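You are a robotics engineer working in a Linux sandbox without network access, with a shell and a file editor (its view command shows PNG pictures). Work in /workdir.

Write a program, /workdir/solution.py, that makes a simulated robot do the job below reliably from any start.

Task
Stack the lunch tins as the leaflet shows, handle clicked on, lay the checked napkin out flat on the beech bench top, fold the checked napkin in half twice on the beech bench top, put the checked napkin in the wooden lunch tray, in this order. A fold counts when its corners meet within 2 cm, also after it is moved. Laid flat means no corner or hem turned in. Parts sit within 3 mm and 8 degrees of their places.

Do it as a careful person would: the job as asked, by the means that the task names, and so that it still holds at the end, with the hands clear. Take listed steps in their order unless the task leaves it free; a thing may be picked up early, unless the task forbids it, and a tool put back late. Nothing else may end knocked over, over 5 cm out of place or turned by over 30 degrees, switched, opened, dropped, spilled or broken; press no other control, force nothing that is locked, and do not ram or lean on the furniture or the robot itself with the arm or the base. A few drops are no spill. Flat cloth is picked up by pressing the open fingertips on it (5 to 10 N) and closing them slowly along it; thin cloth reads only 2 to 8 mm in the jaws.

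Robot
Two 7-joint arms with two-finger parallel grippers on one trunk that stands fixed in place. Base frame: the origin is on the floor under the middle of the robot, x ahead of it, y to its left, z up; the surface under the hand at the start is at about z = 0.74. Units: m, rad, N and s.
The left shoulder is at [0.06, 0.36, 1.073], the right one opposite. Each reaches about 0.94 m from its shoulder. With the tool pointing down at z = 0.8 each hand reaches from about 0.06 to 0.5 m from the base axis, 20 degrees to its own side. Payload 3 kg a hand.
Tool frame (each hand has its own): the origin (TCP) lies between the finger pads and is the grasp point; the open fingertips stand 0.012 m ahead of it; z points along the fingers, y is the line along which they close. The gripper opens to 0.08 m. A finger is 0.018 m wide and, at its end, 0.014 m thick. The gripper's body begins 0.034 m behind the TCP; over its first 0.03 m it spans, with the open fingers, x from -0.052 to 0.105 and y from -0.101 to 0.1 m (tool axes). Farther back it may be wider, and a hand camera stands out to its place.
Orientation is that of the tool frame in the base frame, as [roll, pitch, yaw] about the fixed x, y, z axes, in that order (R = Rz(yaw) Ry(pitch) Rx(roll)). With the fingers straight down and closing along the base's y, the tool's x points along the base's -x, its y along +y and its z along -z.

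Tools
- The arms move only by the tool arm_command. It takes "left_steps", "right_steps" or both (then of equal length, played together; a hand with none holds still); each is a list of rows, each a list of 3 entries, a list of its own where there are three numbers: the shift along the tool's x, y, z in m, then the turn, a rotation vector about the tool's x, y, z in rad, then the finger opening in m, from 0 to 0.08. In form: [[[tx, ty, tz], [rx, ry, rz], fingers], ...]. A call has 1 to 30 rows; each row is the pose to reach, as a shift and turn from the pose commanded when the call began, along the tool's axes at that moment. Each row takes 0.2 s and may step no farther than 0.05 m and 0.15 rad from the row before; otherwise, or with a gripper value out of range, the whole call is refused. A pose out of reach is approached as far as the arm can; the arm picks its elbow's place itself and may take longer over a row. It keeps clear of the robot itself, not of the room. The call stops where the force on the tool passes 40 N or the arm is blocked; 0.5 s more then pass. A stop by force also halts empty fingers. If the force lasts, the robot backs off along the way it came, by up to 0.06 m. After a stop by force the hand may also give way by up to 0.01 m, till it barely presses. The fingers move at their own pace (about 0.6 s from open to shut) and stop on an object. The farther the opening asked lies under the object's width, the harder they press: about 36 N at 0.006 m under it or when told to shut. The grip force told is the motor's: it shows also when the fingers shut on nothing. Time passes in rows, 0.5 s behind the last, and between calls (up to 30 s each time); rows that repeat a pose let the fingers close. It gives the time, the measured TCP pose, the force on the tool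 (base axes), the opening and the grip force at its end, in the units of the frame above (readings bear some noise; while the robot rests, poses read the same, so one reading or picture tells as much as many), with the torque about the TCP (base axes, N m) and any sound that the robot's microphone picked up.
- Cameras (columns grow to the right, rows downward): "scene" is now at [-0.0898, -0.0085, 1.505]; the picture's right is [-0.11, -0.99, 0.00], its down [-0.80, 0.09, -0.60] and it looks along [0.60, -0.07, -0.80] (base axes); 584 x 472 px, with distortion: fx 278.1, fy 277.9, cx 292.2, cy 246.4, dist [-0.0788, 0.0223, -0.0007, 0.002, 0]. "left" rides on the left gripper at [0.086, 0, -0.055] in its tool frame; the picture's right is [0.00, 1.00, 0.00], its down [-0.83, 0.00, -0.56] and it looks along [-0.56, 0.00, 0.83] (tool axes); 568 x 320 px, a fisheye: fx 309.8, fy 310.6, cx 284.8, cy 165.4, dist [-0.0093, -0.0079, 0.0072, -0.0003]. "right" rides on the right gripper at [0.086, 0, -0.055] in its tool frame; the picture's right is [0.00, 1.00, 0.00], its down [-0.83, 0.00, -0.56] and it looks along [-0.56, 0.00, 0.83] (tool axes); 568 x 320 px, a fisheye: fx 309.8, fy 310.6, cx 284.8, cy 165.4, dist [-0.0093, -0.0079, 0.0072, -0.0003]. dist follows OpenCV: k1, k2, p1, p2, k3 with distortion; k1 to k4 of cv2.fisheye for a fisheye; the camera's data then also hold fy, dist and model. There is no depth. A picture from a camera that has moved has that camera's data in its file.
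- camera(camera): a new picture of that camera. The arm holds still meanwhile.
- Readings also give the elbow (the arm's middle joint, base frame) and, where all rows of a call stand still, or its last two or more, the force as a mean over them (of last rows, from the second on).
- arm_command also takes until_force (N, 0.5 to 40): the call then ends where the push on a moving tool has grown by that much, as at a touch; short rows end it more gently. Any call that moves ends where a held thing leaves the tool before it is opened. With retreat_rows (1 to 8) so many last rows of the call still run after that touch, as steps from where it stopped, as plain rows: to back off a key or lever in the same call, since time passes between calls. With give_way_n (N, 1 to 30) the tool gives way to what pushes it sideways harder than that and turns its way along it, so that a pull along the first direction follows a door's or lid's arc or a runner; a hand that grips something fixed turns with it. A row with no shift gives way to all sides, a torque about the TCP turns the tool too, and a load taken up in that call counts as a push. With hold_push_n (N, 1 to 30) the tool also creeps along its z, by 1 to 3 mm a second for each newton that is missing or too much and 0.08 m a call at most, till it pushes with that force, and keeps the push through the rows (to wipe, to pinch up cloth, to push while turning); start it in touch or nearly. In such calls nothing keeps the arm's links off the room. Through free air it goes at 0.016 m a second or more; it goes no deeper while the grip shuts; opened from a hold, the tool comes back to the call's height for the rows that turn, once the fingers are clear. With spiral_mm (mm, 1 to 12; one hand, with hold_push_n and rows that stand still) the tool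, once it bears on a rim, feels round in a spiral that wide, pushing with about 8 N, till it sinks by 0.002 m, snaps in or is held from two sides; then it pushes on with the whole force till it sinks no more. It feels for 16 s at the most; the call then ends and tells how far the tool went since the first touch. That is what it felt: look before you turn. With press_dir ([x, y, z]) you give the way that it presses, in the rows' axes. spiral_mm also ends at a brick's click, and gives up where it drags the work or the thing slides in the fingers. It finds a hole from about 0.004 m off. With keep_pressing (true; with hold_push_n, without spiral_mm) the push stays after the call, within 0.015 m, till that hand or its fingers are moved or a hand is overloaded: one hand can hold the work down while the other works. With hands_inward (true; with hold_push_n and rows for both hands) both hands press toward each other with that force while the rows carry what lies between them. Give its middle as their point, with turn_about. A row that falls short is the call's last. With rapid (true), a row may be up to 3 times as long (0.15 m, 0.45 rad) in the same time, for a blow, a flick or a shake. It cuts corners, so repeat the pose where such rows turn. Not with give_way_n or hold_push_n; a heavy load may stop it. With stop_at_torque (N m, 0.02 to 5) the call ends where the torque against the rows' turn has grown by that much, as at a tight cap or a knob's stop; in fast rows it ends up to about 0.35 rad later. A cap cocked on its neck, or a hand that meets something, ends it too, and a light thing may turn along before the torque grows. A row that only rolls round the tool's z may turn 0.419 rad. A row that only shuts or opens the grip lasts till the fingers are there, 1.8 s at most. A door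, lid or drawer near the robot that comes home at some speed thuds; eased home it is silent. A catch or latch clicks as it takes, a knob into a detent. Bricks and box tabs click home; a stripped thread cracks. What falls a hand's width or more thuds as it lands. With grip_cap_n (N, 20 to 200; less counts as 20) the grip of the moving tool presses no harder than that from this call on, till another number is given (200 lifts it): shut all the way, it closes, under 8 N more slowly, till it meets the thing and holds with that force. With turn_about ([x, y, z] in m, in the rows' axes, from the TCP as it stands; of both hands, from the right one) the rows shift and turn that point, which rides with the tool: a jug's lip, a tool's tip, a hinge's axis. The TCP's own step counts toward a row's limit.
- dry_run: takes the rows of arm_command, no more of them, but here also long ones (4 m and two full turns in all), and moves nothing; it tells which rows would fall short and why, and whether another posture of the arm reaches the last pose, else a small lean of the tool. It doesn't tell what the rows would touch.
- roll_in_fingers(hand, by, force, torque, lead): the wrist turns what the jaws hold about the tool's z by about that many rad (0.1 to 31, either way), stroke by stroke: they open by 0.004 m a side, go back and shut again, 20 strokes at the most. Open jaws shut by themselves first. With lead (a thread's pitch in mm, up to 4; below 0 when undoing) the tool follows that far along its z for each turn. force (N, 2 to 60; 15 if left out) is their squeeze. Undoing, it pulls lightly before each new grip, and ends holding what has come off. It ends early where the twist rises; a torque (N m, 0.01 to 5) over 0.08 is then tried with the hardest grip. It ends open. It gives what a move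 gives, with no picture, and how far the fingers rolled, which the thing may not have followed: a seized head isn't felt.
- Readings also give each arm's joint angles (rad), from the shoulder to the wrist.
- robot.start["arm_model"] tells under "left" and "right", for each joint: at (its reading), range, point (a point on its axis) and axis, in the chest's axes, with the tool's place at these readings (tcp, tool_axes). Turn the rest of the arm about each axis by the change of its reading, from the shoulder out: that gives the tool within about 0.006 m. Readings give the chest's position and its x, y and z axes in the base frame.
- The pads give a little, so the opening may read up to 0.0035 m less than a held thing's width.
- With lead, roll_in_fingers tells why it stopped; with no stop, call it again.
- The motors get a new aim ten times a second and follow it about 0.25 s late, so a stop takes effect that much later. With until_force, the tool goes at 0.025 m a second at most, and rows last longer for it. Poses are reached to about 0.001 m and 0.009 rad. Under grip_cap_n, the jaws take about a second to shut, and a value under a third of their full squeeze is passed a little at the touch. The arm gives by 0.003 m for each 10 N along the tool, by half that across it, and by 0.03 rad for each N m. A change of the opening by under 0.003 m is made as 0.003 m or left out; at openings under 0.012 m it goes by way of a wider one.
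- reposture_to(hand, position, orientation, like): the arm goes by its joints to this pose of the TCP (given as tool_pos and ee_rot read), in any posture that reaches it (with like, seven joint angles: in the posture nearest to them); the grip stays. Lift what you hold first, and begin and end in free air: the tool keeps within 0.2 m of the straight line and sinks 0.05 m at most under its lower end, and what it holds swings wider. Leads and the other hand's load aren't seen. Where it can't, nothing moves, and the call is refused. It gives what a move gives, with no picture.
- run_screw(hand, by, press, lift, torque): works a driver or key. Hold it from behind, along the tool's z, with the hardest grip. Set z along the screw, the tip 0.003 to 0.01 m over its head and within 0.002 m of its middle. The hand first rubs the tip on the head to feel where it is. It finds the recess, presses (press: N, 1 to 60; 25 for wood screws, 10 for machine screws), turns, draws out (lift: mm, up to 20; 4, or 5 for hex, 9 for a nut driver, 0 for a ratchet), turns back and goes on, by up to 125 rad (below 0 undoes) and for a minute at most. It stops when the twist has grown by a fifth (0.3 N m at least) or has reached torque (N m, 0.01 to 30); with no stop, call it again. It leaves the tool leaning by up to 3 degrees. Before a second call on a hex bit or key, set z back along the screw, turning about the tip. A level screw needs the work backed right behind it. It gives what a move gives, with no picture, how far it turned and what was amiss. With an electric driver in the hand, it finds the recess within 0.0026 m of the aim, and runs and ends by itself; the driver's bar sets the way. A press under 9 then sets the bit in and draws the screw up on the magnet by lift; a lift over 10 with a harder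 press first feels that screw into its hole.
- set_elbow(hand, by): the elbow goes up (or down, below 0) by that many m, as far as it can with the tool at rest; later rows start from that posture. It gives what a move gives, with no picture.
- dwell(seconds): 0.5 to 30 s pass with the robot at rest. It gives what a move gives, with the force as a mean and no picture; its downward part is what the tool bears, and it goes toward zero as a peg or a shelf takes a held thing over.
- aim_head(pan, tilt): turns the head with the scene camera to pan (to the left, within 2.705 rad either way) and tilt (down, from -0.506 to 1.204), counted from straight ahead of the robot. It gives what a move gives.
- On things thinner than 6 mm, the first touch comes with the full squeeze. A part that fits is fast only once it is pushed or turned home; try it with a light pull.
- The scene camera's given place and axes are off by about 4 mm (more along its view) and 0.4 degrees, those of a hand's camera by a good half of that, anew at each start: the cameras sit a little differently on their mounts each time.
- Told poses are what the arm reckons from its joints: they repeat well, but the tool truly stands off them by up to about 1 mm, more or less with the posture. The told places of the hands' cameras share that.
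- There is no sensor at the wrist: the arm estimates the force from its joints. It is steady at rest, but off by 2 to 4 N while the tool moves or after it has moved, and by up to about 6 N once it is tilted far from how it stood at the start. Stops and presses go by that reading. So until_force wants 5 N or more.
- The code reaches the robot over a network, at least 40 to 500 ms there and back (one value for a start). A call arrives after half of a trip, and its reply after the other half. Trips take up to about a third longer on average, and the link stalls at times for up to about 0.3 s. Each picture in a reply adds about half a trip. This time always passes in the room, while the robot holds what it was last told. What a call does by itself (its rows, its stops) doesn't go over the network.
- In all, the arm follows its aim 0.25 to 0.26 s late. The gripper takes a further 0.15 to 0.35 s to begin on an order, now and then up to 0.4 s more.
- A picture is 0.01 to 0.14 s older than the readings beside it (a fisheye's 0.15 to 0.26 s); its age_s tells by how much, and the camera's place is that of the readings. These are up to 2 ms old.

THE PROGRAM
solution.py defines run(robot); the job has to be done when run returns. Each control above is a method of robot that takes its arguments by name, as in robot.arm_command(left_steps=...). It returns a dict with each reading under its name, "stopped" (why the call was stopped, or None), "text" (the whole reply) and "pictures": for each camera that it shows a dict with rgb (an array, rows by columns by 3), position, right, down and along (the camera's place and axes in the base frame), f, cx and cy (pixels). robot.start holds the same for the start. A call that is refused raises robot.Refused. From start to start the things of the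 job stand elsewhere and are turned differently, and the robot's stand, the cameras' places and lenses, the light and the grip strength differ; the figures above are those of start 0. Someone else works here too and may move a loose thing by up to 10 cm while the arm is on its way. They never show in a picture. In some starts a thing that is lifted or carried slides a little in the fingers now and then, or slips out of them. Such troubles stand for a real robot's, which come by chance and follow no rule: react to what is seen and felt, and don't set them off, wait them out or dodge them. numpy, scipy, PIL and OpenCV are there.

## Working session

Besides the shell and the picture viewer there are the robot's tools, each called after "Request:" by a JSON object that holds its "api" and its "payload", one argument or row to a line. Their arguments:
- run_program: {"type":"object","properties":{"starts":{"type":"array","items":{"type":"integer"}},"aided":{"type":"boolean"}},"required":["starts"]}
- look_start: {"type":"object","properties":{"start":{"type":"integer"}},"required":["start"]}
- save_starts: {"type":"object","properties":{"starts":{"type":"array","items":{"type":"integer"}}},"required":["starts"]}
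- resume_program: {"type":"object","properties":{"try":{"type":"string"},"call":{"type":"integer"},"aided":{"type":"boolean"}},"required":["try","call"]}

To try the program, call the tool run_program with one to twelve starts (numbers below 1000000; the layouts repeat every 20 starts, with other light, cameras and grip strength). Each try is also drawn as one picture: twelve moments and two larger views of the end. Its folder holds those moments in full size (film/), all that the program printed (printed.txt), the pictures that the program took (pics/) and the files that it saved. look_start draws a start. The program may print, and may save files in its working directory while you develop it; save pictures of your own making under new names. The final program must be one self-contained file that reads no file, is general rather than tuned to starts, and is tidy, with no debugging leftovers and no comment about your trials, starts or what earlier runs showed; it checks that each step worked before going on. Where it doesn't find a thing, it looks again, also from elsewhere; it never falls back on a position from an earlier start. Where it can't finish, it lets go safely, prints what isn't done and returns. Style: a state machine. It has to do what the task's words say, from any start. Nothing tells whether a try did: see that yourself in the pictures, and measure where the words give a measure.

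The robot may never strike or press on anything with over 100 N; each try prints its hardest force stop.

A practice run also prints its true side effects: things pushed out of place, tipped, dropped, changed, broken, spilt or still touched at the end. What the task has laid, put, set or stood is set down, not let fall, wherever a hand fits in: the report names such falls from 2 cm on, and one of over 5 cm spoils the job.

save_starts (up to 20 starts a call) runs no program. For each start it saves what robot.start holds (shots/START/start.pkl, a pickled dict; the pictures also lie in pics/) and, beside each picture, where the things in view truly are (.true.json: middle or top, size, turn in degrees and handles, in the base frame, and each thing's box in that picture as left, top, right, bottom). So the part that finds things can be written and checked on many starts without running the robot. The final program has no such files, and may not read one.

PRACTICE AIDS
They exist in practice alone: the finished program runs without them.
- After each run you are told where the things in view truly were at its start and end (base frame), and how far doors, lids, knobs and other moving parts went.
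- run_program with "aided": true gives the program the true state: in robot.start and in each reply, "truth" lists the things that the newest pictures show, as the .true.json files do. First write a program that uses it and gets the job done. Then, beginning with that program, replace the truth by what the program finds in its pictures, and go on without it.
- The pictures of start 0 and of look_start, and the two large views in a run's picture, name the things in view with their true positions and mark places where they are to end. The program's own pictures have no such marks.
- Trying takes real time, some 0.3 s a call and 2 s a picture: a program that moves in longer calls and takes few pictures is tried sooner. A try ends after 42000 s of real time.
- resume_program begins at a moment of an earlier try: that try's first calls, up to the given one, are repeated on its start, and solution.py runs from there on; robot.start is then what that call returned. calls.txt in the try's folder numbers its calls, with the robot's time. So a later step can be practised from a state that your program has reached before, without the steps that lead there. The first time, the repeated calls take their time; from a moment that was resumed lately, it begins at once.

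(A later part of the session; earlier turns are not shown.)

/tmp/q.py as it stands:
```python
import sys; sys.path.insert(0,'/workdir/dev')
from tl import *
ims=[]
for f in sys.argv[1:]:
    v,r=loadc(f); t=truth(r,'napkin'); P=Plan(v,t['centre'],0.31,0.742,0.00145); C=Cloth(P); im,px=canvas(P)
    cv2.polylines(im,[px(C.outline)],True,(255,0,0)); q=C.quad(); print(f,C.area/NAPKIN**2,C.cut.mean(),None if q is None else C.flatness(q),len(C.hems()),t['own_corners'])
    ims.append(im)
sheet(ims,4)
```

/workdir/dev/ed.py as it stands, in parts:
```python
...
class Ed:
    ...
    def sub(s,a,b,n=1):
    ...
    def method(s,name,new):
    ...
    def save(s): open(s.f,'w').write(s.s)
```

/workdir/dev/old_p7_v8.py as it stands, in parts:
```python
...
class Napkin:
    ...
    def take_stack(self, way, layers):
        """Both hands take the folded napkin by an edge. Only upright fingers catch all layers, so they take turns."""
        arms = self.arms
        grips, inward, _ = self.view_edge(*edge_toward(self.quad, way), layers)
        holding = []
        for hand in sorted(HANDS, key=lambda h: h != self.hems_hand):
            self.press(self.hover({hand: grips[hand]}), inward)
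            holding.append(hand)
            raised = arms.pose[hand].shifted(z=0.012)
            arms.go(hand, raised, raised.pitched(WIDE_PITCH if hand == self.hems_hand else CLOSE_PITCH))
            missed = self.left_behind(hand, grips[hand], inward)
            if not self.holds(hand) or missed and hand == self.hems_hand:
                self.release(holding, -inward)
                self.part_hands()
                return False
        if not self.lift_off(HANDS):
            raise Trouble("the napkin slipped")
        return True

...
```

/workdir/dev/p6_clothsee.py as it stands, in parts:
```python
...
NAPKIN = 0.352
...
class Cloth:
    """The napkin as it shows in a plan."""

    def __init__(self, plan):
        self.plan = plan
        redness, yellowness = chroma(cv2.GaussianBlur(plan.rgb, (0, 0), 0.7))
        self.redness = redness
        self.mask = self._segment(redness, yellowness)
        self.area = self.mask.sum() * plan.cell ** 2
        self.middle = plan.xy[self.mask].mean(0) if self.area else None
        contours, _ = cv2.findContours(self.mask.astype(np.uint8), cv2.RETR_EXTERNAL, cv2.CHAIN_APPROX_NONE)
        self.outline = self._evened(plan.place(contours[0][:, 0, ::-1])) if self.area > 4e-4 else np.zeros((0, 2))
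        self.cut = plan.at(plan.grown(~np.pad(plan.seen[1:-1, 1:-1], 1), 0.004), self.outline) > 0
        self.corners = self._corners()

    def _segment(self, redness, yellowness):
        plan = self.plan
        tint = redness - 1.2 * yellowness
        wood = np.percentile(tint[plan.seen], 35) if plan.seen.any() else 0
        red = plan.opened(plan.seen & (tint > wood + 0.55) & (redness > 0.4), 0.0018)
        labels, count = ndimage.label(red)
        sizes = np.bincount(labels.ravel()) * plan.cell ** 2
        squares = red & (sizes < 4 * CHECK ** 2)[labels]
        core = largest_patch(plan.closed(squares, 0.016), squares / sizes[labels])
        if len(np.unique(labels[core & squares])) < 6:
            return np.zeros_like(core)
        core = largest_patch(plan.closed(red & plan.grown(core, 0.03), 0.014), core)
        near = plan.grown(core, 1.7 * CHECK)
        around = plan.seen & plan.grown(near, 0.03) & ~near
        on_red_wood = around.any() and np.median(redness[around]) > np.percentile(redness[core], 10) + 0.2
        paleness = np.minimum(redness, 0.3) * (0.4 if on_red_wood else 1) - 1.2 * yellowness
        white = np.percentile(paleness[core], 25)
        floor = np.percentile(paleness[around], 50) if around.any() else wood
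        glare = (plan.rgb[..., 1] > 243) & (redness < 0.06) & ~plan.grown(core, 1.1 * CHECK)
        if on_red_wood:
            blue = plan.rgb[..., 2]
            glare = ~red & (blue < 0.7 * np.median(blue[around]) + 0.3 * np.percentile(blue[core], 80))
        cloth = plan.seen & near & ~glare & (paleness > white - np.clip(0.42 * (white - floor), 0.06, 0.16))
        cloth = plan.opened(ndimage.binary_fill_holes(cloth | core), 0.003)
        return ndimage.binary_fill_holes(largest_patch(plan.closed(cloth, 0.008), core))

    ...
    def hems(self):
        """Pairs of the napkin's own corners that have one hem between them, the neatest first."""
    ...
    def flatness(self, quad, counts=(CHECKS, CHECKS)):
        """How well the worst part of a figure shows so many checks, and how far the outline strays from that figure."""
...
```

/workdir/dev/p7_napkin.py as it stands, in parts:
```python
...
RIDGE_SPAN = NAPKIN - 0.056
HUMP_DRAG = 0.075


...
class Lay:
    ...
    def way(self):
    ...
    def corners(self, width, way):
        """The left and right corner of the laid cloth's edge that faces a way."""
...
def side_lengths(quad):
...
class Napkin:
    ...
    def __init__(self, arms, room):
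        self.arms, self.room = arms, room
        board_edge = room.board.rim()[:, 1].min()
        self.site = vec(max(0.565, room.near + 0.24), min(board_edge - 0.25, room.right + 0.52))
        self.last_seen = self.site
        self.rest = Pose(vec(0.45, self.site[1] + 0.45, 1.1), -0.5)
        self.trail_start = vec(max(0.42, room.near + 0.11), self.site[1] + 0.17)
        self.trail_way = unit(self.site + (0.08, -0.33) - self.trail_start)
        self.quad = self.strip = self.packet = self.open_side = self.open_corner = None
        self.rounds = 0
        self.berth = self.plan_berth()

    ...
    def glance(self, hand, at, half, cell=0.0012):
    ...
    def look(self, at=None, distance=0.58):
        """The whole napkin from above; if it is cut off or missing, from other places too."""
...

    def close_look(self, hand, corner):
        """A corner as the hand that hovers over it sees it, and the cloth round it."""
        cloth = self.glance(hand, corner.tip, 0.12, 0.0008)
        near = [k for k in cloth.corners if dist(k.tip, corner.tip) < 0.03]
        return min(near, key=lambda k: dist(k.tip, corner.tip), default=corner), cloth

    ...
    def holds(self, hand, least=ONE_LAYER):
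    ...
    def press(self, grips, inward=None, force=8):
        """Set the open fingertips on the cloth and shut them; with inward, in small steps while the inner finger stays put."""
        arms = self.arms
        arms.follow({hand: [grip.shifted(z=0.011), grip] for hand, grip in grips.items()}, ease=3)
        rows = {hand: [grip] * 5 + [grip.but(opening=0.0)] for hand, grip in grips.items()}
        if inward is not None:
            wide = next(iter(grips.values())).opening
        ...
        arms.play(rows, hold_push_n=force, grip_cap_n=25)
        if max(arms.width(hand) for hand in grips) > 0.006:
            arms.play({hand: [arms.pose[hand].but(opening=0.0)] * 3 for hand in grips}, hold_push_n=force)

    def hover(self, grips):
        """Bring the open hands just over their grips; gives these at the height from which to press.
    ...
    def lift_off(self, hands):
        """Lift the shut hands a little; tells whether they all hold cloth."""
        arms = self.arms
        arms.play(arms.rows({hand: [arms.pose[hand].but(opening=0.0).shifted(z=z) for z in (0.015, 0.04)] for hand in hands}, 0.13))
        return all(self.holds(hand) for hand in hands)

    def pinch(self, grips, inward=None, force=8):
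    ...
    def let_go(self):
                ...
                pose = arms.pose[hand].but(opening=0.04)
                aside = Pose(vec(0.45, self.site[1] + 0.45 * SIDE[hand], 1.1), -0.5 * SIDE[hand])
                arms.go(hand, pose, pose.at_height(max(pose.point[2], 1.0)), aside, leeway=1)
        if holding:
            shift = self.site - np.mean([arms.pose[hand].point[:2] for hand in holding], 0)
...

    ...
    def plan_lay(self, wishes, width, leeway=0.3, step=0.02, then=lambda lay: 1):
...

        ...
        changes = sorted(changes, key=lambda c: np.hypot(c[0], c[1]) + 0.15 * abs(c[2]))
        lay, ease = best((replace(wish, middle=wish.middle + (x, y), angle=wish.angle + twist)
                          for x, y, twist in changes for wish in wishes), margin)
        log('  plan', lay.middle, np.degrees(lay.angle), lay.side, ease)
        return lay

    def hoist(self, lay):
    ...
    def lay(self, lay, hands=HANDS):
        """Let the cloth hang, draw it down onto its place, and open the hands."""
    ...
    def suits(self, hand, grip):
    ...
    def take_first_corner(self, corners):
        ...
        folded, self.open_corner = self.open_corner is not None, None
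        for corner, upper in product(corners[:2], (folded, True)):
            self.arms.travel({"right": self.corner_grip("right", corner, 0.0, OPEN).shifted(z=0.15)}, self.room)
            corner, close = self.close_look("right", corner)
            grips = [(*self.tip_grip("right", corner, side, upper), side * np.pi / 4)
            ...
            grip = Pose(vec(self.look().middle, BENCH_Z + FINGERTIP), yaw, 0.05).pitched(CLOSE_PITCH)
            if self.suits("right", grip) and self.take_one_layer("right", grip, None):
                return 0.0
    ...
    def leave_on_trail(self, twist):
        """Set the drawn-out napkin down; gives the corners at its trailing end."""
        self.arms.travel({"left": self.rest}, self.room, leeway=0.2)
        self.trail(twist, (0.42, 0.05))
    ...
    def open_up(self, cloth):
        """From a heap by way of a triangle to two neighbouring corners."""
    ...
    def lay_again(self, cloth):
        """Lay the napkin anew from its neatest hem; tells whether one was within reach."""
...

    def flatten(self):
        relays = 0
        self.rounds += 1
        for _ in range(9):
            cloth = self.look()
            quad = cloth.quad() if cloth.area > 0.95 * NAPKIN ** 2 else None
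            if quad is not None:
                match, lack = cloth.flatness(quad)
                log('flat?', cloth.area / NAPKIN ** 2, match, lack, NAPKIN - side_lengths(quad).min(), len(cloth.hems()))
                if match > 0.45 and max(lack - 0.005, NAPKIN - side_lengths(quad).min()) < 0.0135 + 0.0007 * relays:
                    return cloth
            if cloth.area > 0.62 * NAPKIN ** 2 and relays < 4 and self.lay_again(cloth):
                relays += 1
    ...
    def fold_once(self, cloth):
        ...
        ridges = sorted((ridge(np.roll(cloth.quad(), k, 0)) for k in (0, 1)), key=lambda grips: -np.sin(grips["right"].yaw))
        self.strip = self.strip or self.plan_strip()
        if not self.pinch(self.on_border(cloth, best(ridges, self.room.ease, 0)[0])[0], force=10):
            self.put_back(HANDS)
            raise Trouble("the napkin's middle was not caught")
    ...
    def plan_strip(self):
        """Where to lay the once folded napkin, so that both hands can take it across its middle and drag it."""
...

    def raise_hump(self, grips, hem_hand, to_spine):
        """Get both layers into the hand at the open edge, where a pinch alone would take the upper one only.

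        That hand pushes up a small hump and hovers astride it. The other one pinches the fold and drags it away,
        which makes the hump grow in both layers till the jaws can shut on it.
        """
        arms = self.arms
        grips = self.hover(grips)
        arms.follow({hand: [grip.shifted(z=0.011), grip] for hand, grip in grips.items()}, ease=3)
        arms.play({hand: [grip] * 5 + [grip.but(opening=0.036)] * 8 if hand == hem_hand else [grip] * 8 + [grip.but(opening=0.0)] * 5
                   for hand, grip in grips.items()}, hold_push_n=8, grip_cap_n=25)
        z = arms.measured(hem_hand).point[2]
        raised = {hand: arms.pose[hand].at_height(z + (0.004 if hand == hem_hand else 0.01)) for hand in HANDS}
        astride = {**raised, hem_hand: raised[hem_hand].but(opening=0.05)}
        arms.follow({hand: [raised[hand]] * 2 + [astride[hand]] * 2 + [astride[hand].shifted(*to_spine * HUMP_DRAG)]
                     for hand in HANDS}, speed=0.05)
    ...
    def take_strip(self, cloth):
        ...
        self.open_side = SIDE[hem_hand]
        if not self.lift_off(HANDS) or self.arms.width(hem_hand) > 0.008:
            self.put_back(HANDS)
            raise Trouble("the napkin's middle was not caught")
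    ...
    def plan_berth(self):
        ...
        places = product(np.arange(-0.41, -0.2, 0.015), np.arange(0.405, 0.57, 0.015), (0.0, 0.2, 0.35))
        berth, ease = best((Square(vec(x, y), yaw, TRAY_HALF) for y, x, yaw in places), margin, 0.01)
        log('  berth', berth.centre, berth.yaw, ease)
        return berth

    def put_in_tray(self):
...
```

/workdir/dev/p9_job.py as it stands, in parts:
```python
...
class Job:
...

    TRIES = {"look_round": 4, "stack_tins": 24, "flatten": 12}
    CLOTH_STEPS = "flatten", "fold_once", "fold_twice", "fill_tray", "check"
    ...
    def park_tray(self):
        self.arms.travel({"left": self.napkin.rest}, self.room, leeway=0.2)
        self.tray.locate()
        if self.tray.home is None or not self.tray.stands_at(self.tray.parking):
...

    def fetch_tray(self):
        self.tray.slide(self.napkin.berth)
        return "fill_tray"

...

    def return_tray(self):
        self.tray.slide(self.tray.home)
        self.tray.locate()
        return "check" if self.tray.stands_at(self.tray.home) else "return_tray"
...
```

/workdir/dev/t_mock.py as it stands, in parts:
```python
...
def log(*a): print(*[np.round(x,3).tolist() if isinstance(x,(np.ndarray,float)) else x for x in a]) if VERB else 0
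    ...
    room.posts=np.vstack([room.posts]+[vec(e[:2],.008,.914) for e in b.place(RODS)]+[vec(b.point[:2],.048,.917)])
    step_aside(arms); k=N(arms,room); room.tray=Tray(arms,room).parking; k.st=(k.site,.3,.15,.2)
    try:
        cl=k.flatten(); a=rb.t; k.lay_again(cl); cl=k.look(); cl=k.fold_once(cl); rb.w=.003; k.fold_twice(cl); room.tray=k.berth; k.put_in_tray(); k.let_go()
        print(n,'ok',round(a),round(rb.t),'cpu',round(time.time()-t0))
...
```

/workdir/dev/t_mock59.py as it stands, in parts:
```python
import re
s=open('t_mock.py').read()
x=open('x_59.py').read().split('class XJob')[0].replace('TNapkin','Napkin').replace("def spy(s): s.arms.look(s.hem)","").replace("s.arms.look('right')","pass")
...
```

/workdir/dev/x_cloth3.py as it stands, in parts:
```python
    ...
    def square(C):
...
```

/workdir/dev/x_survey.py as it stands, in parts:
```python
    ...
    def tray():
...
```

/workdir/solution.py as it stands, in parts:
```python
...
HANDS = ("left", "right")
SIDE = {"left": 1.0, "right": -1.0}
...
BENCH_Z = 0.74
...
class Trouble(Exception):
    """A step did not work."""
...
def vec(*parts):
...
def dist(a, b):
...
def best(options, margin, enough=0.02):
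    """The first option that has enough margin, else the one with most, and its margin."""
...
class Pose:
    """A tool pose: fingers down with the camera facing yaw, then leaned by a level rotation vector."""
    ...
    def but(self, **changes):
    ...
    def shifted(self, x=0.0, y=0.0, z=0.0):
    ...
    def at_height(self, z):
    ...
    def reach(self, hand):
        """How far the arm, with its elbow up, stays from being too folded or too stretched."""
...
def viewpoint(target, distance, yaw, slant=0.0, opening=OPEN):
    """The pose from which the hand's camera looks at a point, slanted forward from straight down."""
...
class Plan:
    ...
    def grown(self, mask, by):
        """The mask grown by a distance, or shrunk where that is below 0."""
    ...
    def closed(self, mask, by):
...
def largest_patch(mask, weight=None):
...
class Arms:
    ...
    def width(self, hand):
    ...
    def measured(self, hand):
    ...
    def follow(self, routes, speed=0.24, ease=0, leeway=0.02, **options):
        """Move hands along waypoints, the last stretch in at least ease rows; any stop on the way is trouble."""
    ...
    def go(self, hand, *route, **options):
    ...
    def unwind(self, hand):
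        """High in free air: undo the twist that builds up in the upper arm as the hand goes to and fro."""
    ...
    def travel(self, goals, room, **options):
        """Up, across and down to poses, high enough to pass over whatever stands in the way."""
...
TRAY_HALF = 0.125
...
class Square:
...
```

View /workdir/dev/a.png

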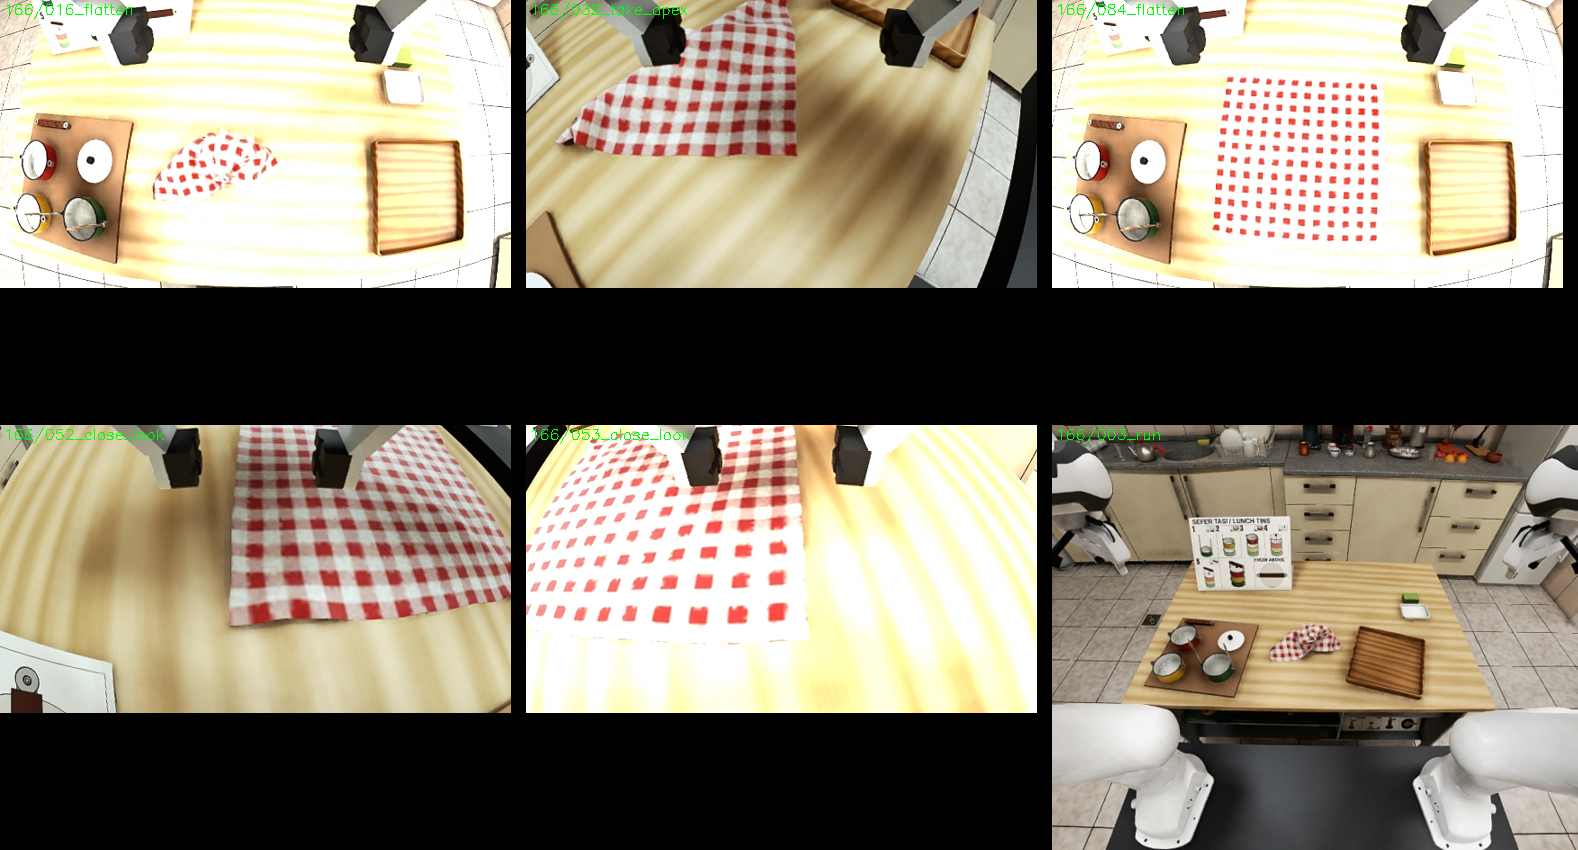

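```bash
cd /workdir/dev; cp p7_napkin.py old_p7_v12b.py; cp p9_job.py old_p9_v1.py; python3 - <<'E'
from ed import Ed
e=Ed('p7_napkin.py')
e.sub("HUMP_DRAG = 0.075\n","HUMP_DRAG = 0.04\nHUMP_OPENING = 0.07\nSTRUT = 0.008\n")
e.method('raise_hump','''
    def raise_hump(self, grips, hem_hand, to_spine):
        """Get both layers into the hand at the open edge, where a pinch on flat cloth would take the upper one only.

        The other hand pinches the fold and drags it away, which raises a hump in both layers; the first one presses astride it.
        """
        arms = self.arms
        spine_hand = next(hand for hand in HANDS if hand != hem_hand)
        grips = self.hover({**grips, hem_hand: grips[hem_hand].but(opening=HUMP_OPENING)})
        self.press({spine_hand: grips[spine_hand]})
        start = {**arms.pose, spine_hand: arms.pose[spine_hand].at_height(arms.measured(spine_hand).point[2] + 0.008)}
        arms.follow({hand: [pose, pose.shifted(*to_spine * HUMP_DRAG)] for hand, pose in start.items()}, speed=0.05)
        self.press({hem_hand: grips[hem_hand].shifted(*to_spine * HUMP_DRAG)}, force=10)
        log('  jaws', [round(arms.width(h) * 1000, 1) for h in HANDS], hem_hand)
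''')
e.sub("        if not self.lift_off(HANDS) or self.arms.width(hem_hand) > 0.008:\n","        if not self.lift_off(HANDS):\n")
e.sub('''tells whether they all hold cloth."""''','''tells whether they all hold cloth, and none that stands crosswise in the jaws."""''')
e.sub("        return all(self.holds(hand) for hand in hands)\n","        return all(self.holds(hand) and not self.holds(hand, STRUT) for hand in hands)\n")
e.sub("        if max(arms.width(hand) for hand in grips) > 0.006:","        if max(arms.width(hand) for hand in grips) > STRUT - 0.002:")
e.method('flatten','''
    def lies_flat(self, cloth):
        """Whether all the checks show, with no corner or hem missing from the square."""
        quad = cloth.quad() if cloth.area > 0.95 * NAPKIN ** 2 else None
        if quad is None:
            return False
        match, lack = cloth.flatness(quad)
        log('flat?', cloth.area / NAPKIN ** 2, match, lack, NAPKIN - side_lengths(quad).min(), len(cloth.hems()))
        return match > 0.45 and max(lack - 0.005, NAPKIN - side_lengths(quad).min()) < 0.0135 + 0.0007 * self.relays

    def lay_out(self, cloth):
        """One try at laying the napkin flat."""
        if cloth.area > 0.62 * NAPKIN ** 2 and self.relays < 4 and self.lay_again(cloth):
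            self.relays += 1
        else:
            self.relays = 0
            self.open_up(cloth)
''')
e.sub("        self.rounds = 0\n","        self.rounds = self.relays = 0\n")
e.sub("        self.strip = self.strip or self.plan_strip()\n","        self.strip = self.strip or self.plan_strip()\n        self.rounds += 1\n")
e.sub('''        lay, ease = best((replace(wish, middle=wish.middle + (x, y), angle=wish.angle + twist)
                          for x, y, twist in changes for wish in wishes), margin)
        log('  plan', lay.middle, np.degrees(lay.angle), lay.side, ease)
        return lay
''','''        lays = (replace(wish, middle=wish.middle + (x, y), angle=wish.angle + twist) for x, y, twist in changes for wish in wishes)
        return best(lays, margin)[0]
''')
e.sub('''        berth, ease = best((Square(vec(x, y), yaw, TRAY_HALF) for y, x, yaw in places), margin, 0.01)
        log('  berth', berth.centre, berth.yaw, ease)
        return berth
''','''        return best((Square(vec(x, y), yaw, TRAY_HALF) for y, x, yaw in places), margin, 0.01)[0]
''')
e.save()
e=Ed('p9_job.py')
e.sub('''"flatten": 12}''','''"flatten": 80}\n    PATIENCE = 450''')
e.method('flatten','''
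    def flatten(self):
        self.done = 1
        self.cloth = self.napkin.look()
        if self.napkin.lies_flat(self.cloth):
            self.done = 2
            return "fold_once"
        if self.arms.reading["t"] > self.PATIENCE:
            return "finish"
        self.napkin.lay_out(self.cloth)
        return "flatten"
''')
e.save()
e=Ed('p6_clothsee.py')
e.sub("plan.closed(squares, 0.016)","plan.closed(squares, 0.02)").sub("plan.closed(red & plan.grown(core, 0.03), 0.014)","plan.closed(red & plan.grown(core, 0.03), 0.014 + 0.005 * (plan.rgb[core].min(-1) > 245).mean() ** 0.5)").save()
Ed('t_mock.py').sub("cl=k.flatten(); a=rb.t;","k.lay_out(k.look()); cl=k.look(); assert k.lies_flat(cl); a=rb.t;").save()
E
cat > tidy.sh <<'E'
#!/bin/bash
cd /workdir/dev
cat p[0-9]*.py | grep -v -E '^\s*log\(' > ../solution.py
python3 -c "import ast;exec(open('../solution.py').read());print('loads')"; wc -l ../solution.py; python3 -m pyflakes ../solution.py 2>&1 | head; grep -n -E '[^.]log\(' ../solution.py
E
chmod +x tidy.sh; ./tidy.sh; python3 /tmp/q.py ../runs/059_start166/{050,067,084}_flatten.pkl | cut -c1-140; python3 t_mock.py 0,2,5,10 2>&1 | tail
```

```text
loads
2055 ../solution.py
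python3.13: No module named pyflakes
../runs/059_start166/050_flatten.pkl 0.9974080538158574 0.0 (np.float64(0.09453125034014563), np.float64(0.020018423466465006)) 4 [[0.416, 0
../runs/059_start166/067_flatten.pkl 1.0266622344718492 0.0 (np.float64(0.1417972850202425), np.float64(0.008763484255123433)) 4 [[0.395, 0.
../runs/059_start166/084_flatten.pkl 1.0481277440599173 0.0 (np.float64(0.3413125961201829), np.float64(0.016008332598566016)) 4 [[0.399, 0.
0 ok 69 184 cpu 4
2 ok 69 186 cpu 12
5 ok 69 186 cpu 6
10 ok 70 180 cpu 6
```

```bash
cd /workdir/dev; python3 - <<'E'
from ed import Ed
e=Ed('p7_napkin.py')
e.method('look','''
    def overview(self, place, distance):
        """A picture from above a place; with the left camera where the right one has been dazzled."""
        slants = 0.1, 0.2, 0.0, 0.3, 0.4, -0.1, 0.5
        views = [viewpoint(vec(place + (0.04 * distance, 0), BENCH_Z), distance, 0.0, slant) for slant in slants]
        eye, other = HANDS if self.dazzled and max(view.reach("left") for view in views) > 0 else HANDS[::-1]
        view = best(views, lambda pose: pose.reach(eye), 0.01)[0]
        self.arms.travel({eye: view, other: self.rest[other]}, self.room, leeway=0.2)
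        for hand in HANDS:
            self.arms.unwind(hand)
        cloth = self.glance(eye, place, 0.55 * distance, distance / 400)
        if cloth.glare > 0.45 and not self.dazzled:
            self.dazzled = True
            return self.overview(place, distance)
        return cloth

    def look(self, at=None, distance=0.58):
        """The whole napkin from above; if it is cut off or missing, from other places too."""
        places = [self.last_seen if at is None else at, self.site, self.room.tray.centre, self.site + (-0.15, 0.15),
                  self.site + (0.15, 0.0)]
        for attempt in range(7):
            cloth = self.overview(places.pop(0), distance)
            if cloth.area and (not cloth.cut.any() or attempt >= 2):
                self.last_seen = cloth.middle
                return cloth
            if cloth.area:
                places.insert(0, cloth.middle + (0.02 * attempt, 0))
            distance = min(distance * 1.25, 0.62)
            if not places:
                break
        raise Trouble("the napkin is not to be seen")
''')
e.sub("        self.rest = Pose(vec(0.45, self.site[1] + 0.45, 1.1), -0.5)\n","        self.rest = {hand: Pose(vec(0.45, self.site[1] + 0.45 * SIDE[hand], 1.1), -0.5 * SIDE[hand]) for hand in HANDS}\n        self.dazzled = False\n")
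e.sub('''                aside = Pose(vec(0.45, self.site[1] + 0.45 * SIDE[hand], 1.1), -0.5 * SIDE[hand])
                arms.go(hand, pose, pose.at_height(max(pose.point[2], 1.0)), aside, leeway=1)
''','''                arms.go(hand, pose, pose.at_height(max(pose.point[2], 1.0)), self.rest[hand], leeway=1)
''')
e.sub('''        self.arms.travel({"left": self.rest}, self.room, leeway=0.2)''','''        self.arms.travel({"left": self.rest["left"]}, self.room, leeway=0.2)''')
e.sub('''        for corner, upper in product(corners[:2], (folded, True)):
''','''        for corner, upper in product(corners[:2], (folded, True)):
            self.clear_left()
''')
e.sub('''            if self.suits("right", grip) and self.take_one_layer''','''            self.clear_left()
            if self.suits("right", grip) and self.take_one_layer''')
e.sub('''        self.arms.travel({"left": self.rest["left"]}, self.room, leeway=0.2)''','''        self.clear_left()''')
e.sub('''    def close_look(self, hand, corner):''','''    def clear_left(self):
        """The left hand out of the right one's way."""
        if dist(self.arms.pose["left"].point, self.rest["left"].point) > 0.02:
            self.arms.travel({"left": self.rest["left"]}, self.room, leeway=0.2)

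    def close_look(self, hand, corner):''')
e.save()
Ed('p9_job.py').sub('''        self.arms.travel({"left": self.napkin.rest}, self.room, leeway=0.2)\n''','''        self.napkin.clear_left()\n''').sub('''    def fetch_tray(self):
''','''    def fetch_tray(self):
        self.napkin.clear_left()
''').sub('''    def return_tray(self):
''','''    def return_tray(self):
        self.napkin.clear_left()
''').save()
Ed('p6_clothsee.py').sub('''        self.redness = redness
''','''        self.redness = redness
        self.glare = 0.0
''').sub('''        core = largest_patch(plan.closed(red & plan.grown(core, 0.03), 0.014 + 0.005 * (plan.rgb[core].min(-1) > 245).mean() ** 0.5), core)
''','''        self.glare = (plan.rgb[core].min(-1) > 240).mean()
        core = largest_patch(plan.closed(red & plan.grown(core, 0.03), 0.014 + 0.008 * self.glare), core)
''').sub("        glare = (plan.rgb[..., 1] > 243)","        shine = (plan.rgb[..., 1] > 243)").sub("            glare = ~red &","            shine = ~red &").sub("near & ~glare &","near & ~shine &").sub('''"""The napkin as it shows in a plan."""''','''"""The napkin as it shows in a plan; glare is the share of it that is overexposed."""''').save()
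E
./tidy.sh 2>&1 | head -2; python3 /tmp/q.py ../runs/059_start166/{050,067,084}_flatten.pkl ../runs/054_start135/049_flatten.pkl | cut -c1-140; python3 t_mock.py 0,2,5,10,18 2>&1 | tail; sed -e 's/^    step_aside(arms); k=N(arms,room);/    step_aside(arms); k=N(arms,room); k.dazzled=True;/' t_mock.py > /tmp/m2.py; cp /tmp/m2.py t_m2.py; python3 t_m2.py 6,18 | tail -2; rm t_m2.py; grep -n "rest\b" ../solution.py
```

```text
loads
2073 ../solution.py
../runs/059_start166/050_flatten.pkl 0.9974080538158574 0.0 (np.float64(0.09453125034014563), np.float64(0.020018423466465006)) 4 [[0.416, 0
../runs/059_start166/067_flatten.pkl 1.0266622344718492 0.0 (np.float64(0.1417972850202425), np.float64(0.008763484255123433)) 4 [[0.395, 0.
../runs/059_start166/084_flatten.pkl 1.0481277440599173 0.0 (np.float64(0.3413125961201829), np.float64(0.016008332598566016)) 4 [[0.399, 0.
../runs/054_start135/049_flatten.pkl 1.0033810651794939 0.0 (np.float64(0.9668878810622922), np.float64(0.009856013548796182)) 4 [[0.751, -0
0 ok 69 184 cpu 4
2 ok 69 186 cpu 13
5 ok 69 186 cpu 6
10 ok 70 180 cpu 7
18 ok 70 187 cpu 21
6 ok 74 187 cpu 3
18 ok 75 184 cpu 20
54:    """The angle plus whole periods that lies nearest to the wished one."""
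1337:        self.rest = {hand: Pose(vec(0.45, self.site[1] + 0.45 * SIDE[hand], 1.1), -0.5 * SIDE[hand]) for hand in HANDS}
1356:        self.arms.travel({eye: view, other: self.rest[other]}, self.room, leeway=0.2)
1383:        if dist(self.arms.pose["left"].point, self.rest["left"].point) > 0.02:
1384:            self.arms.travel({"left": self.rest["left"]}, self.room, leeway=0.2)
1513:                arms.go(hand, pose, pose.at_height(max(pose.point[2], 1.0)), self.rest[hand], leeway=1)
1528:        """The lay nearest to a wished one that suits both arms and what follows, with the cloth on the free bench."""
1726:        """The grips moved, after a close look, onto the nearest border between the checks, and what the hands see."""
```

```bash
cd /workdir
grep -n "PATIENCE" solution.py
```

```text
1959:    PATIENCE = 450
2001:        if self.arms.reading["t"] > self.PATIENCE:
```

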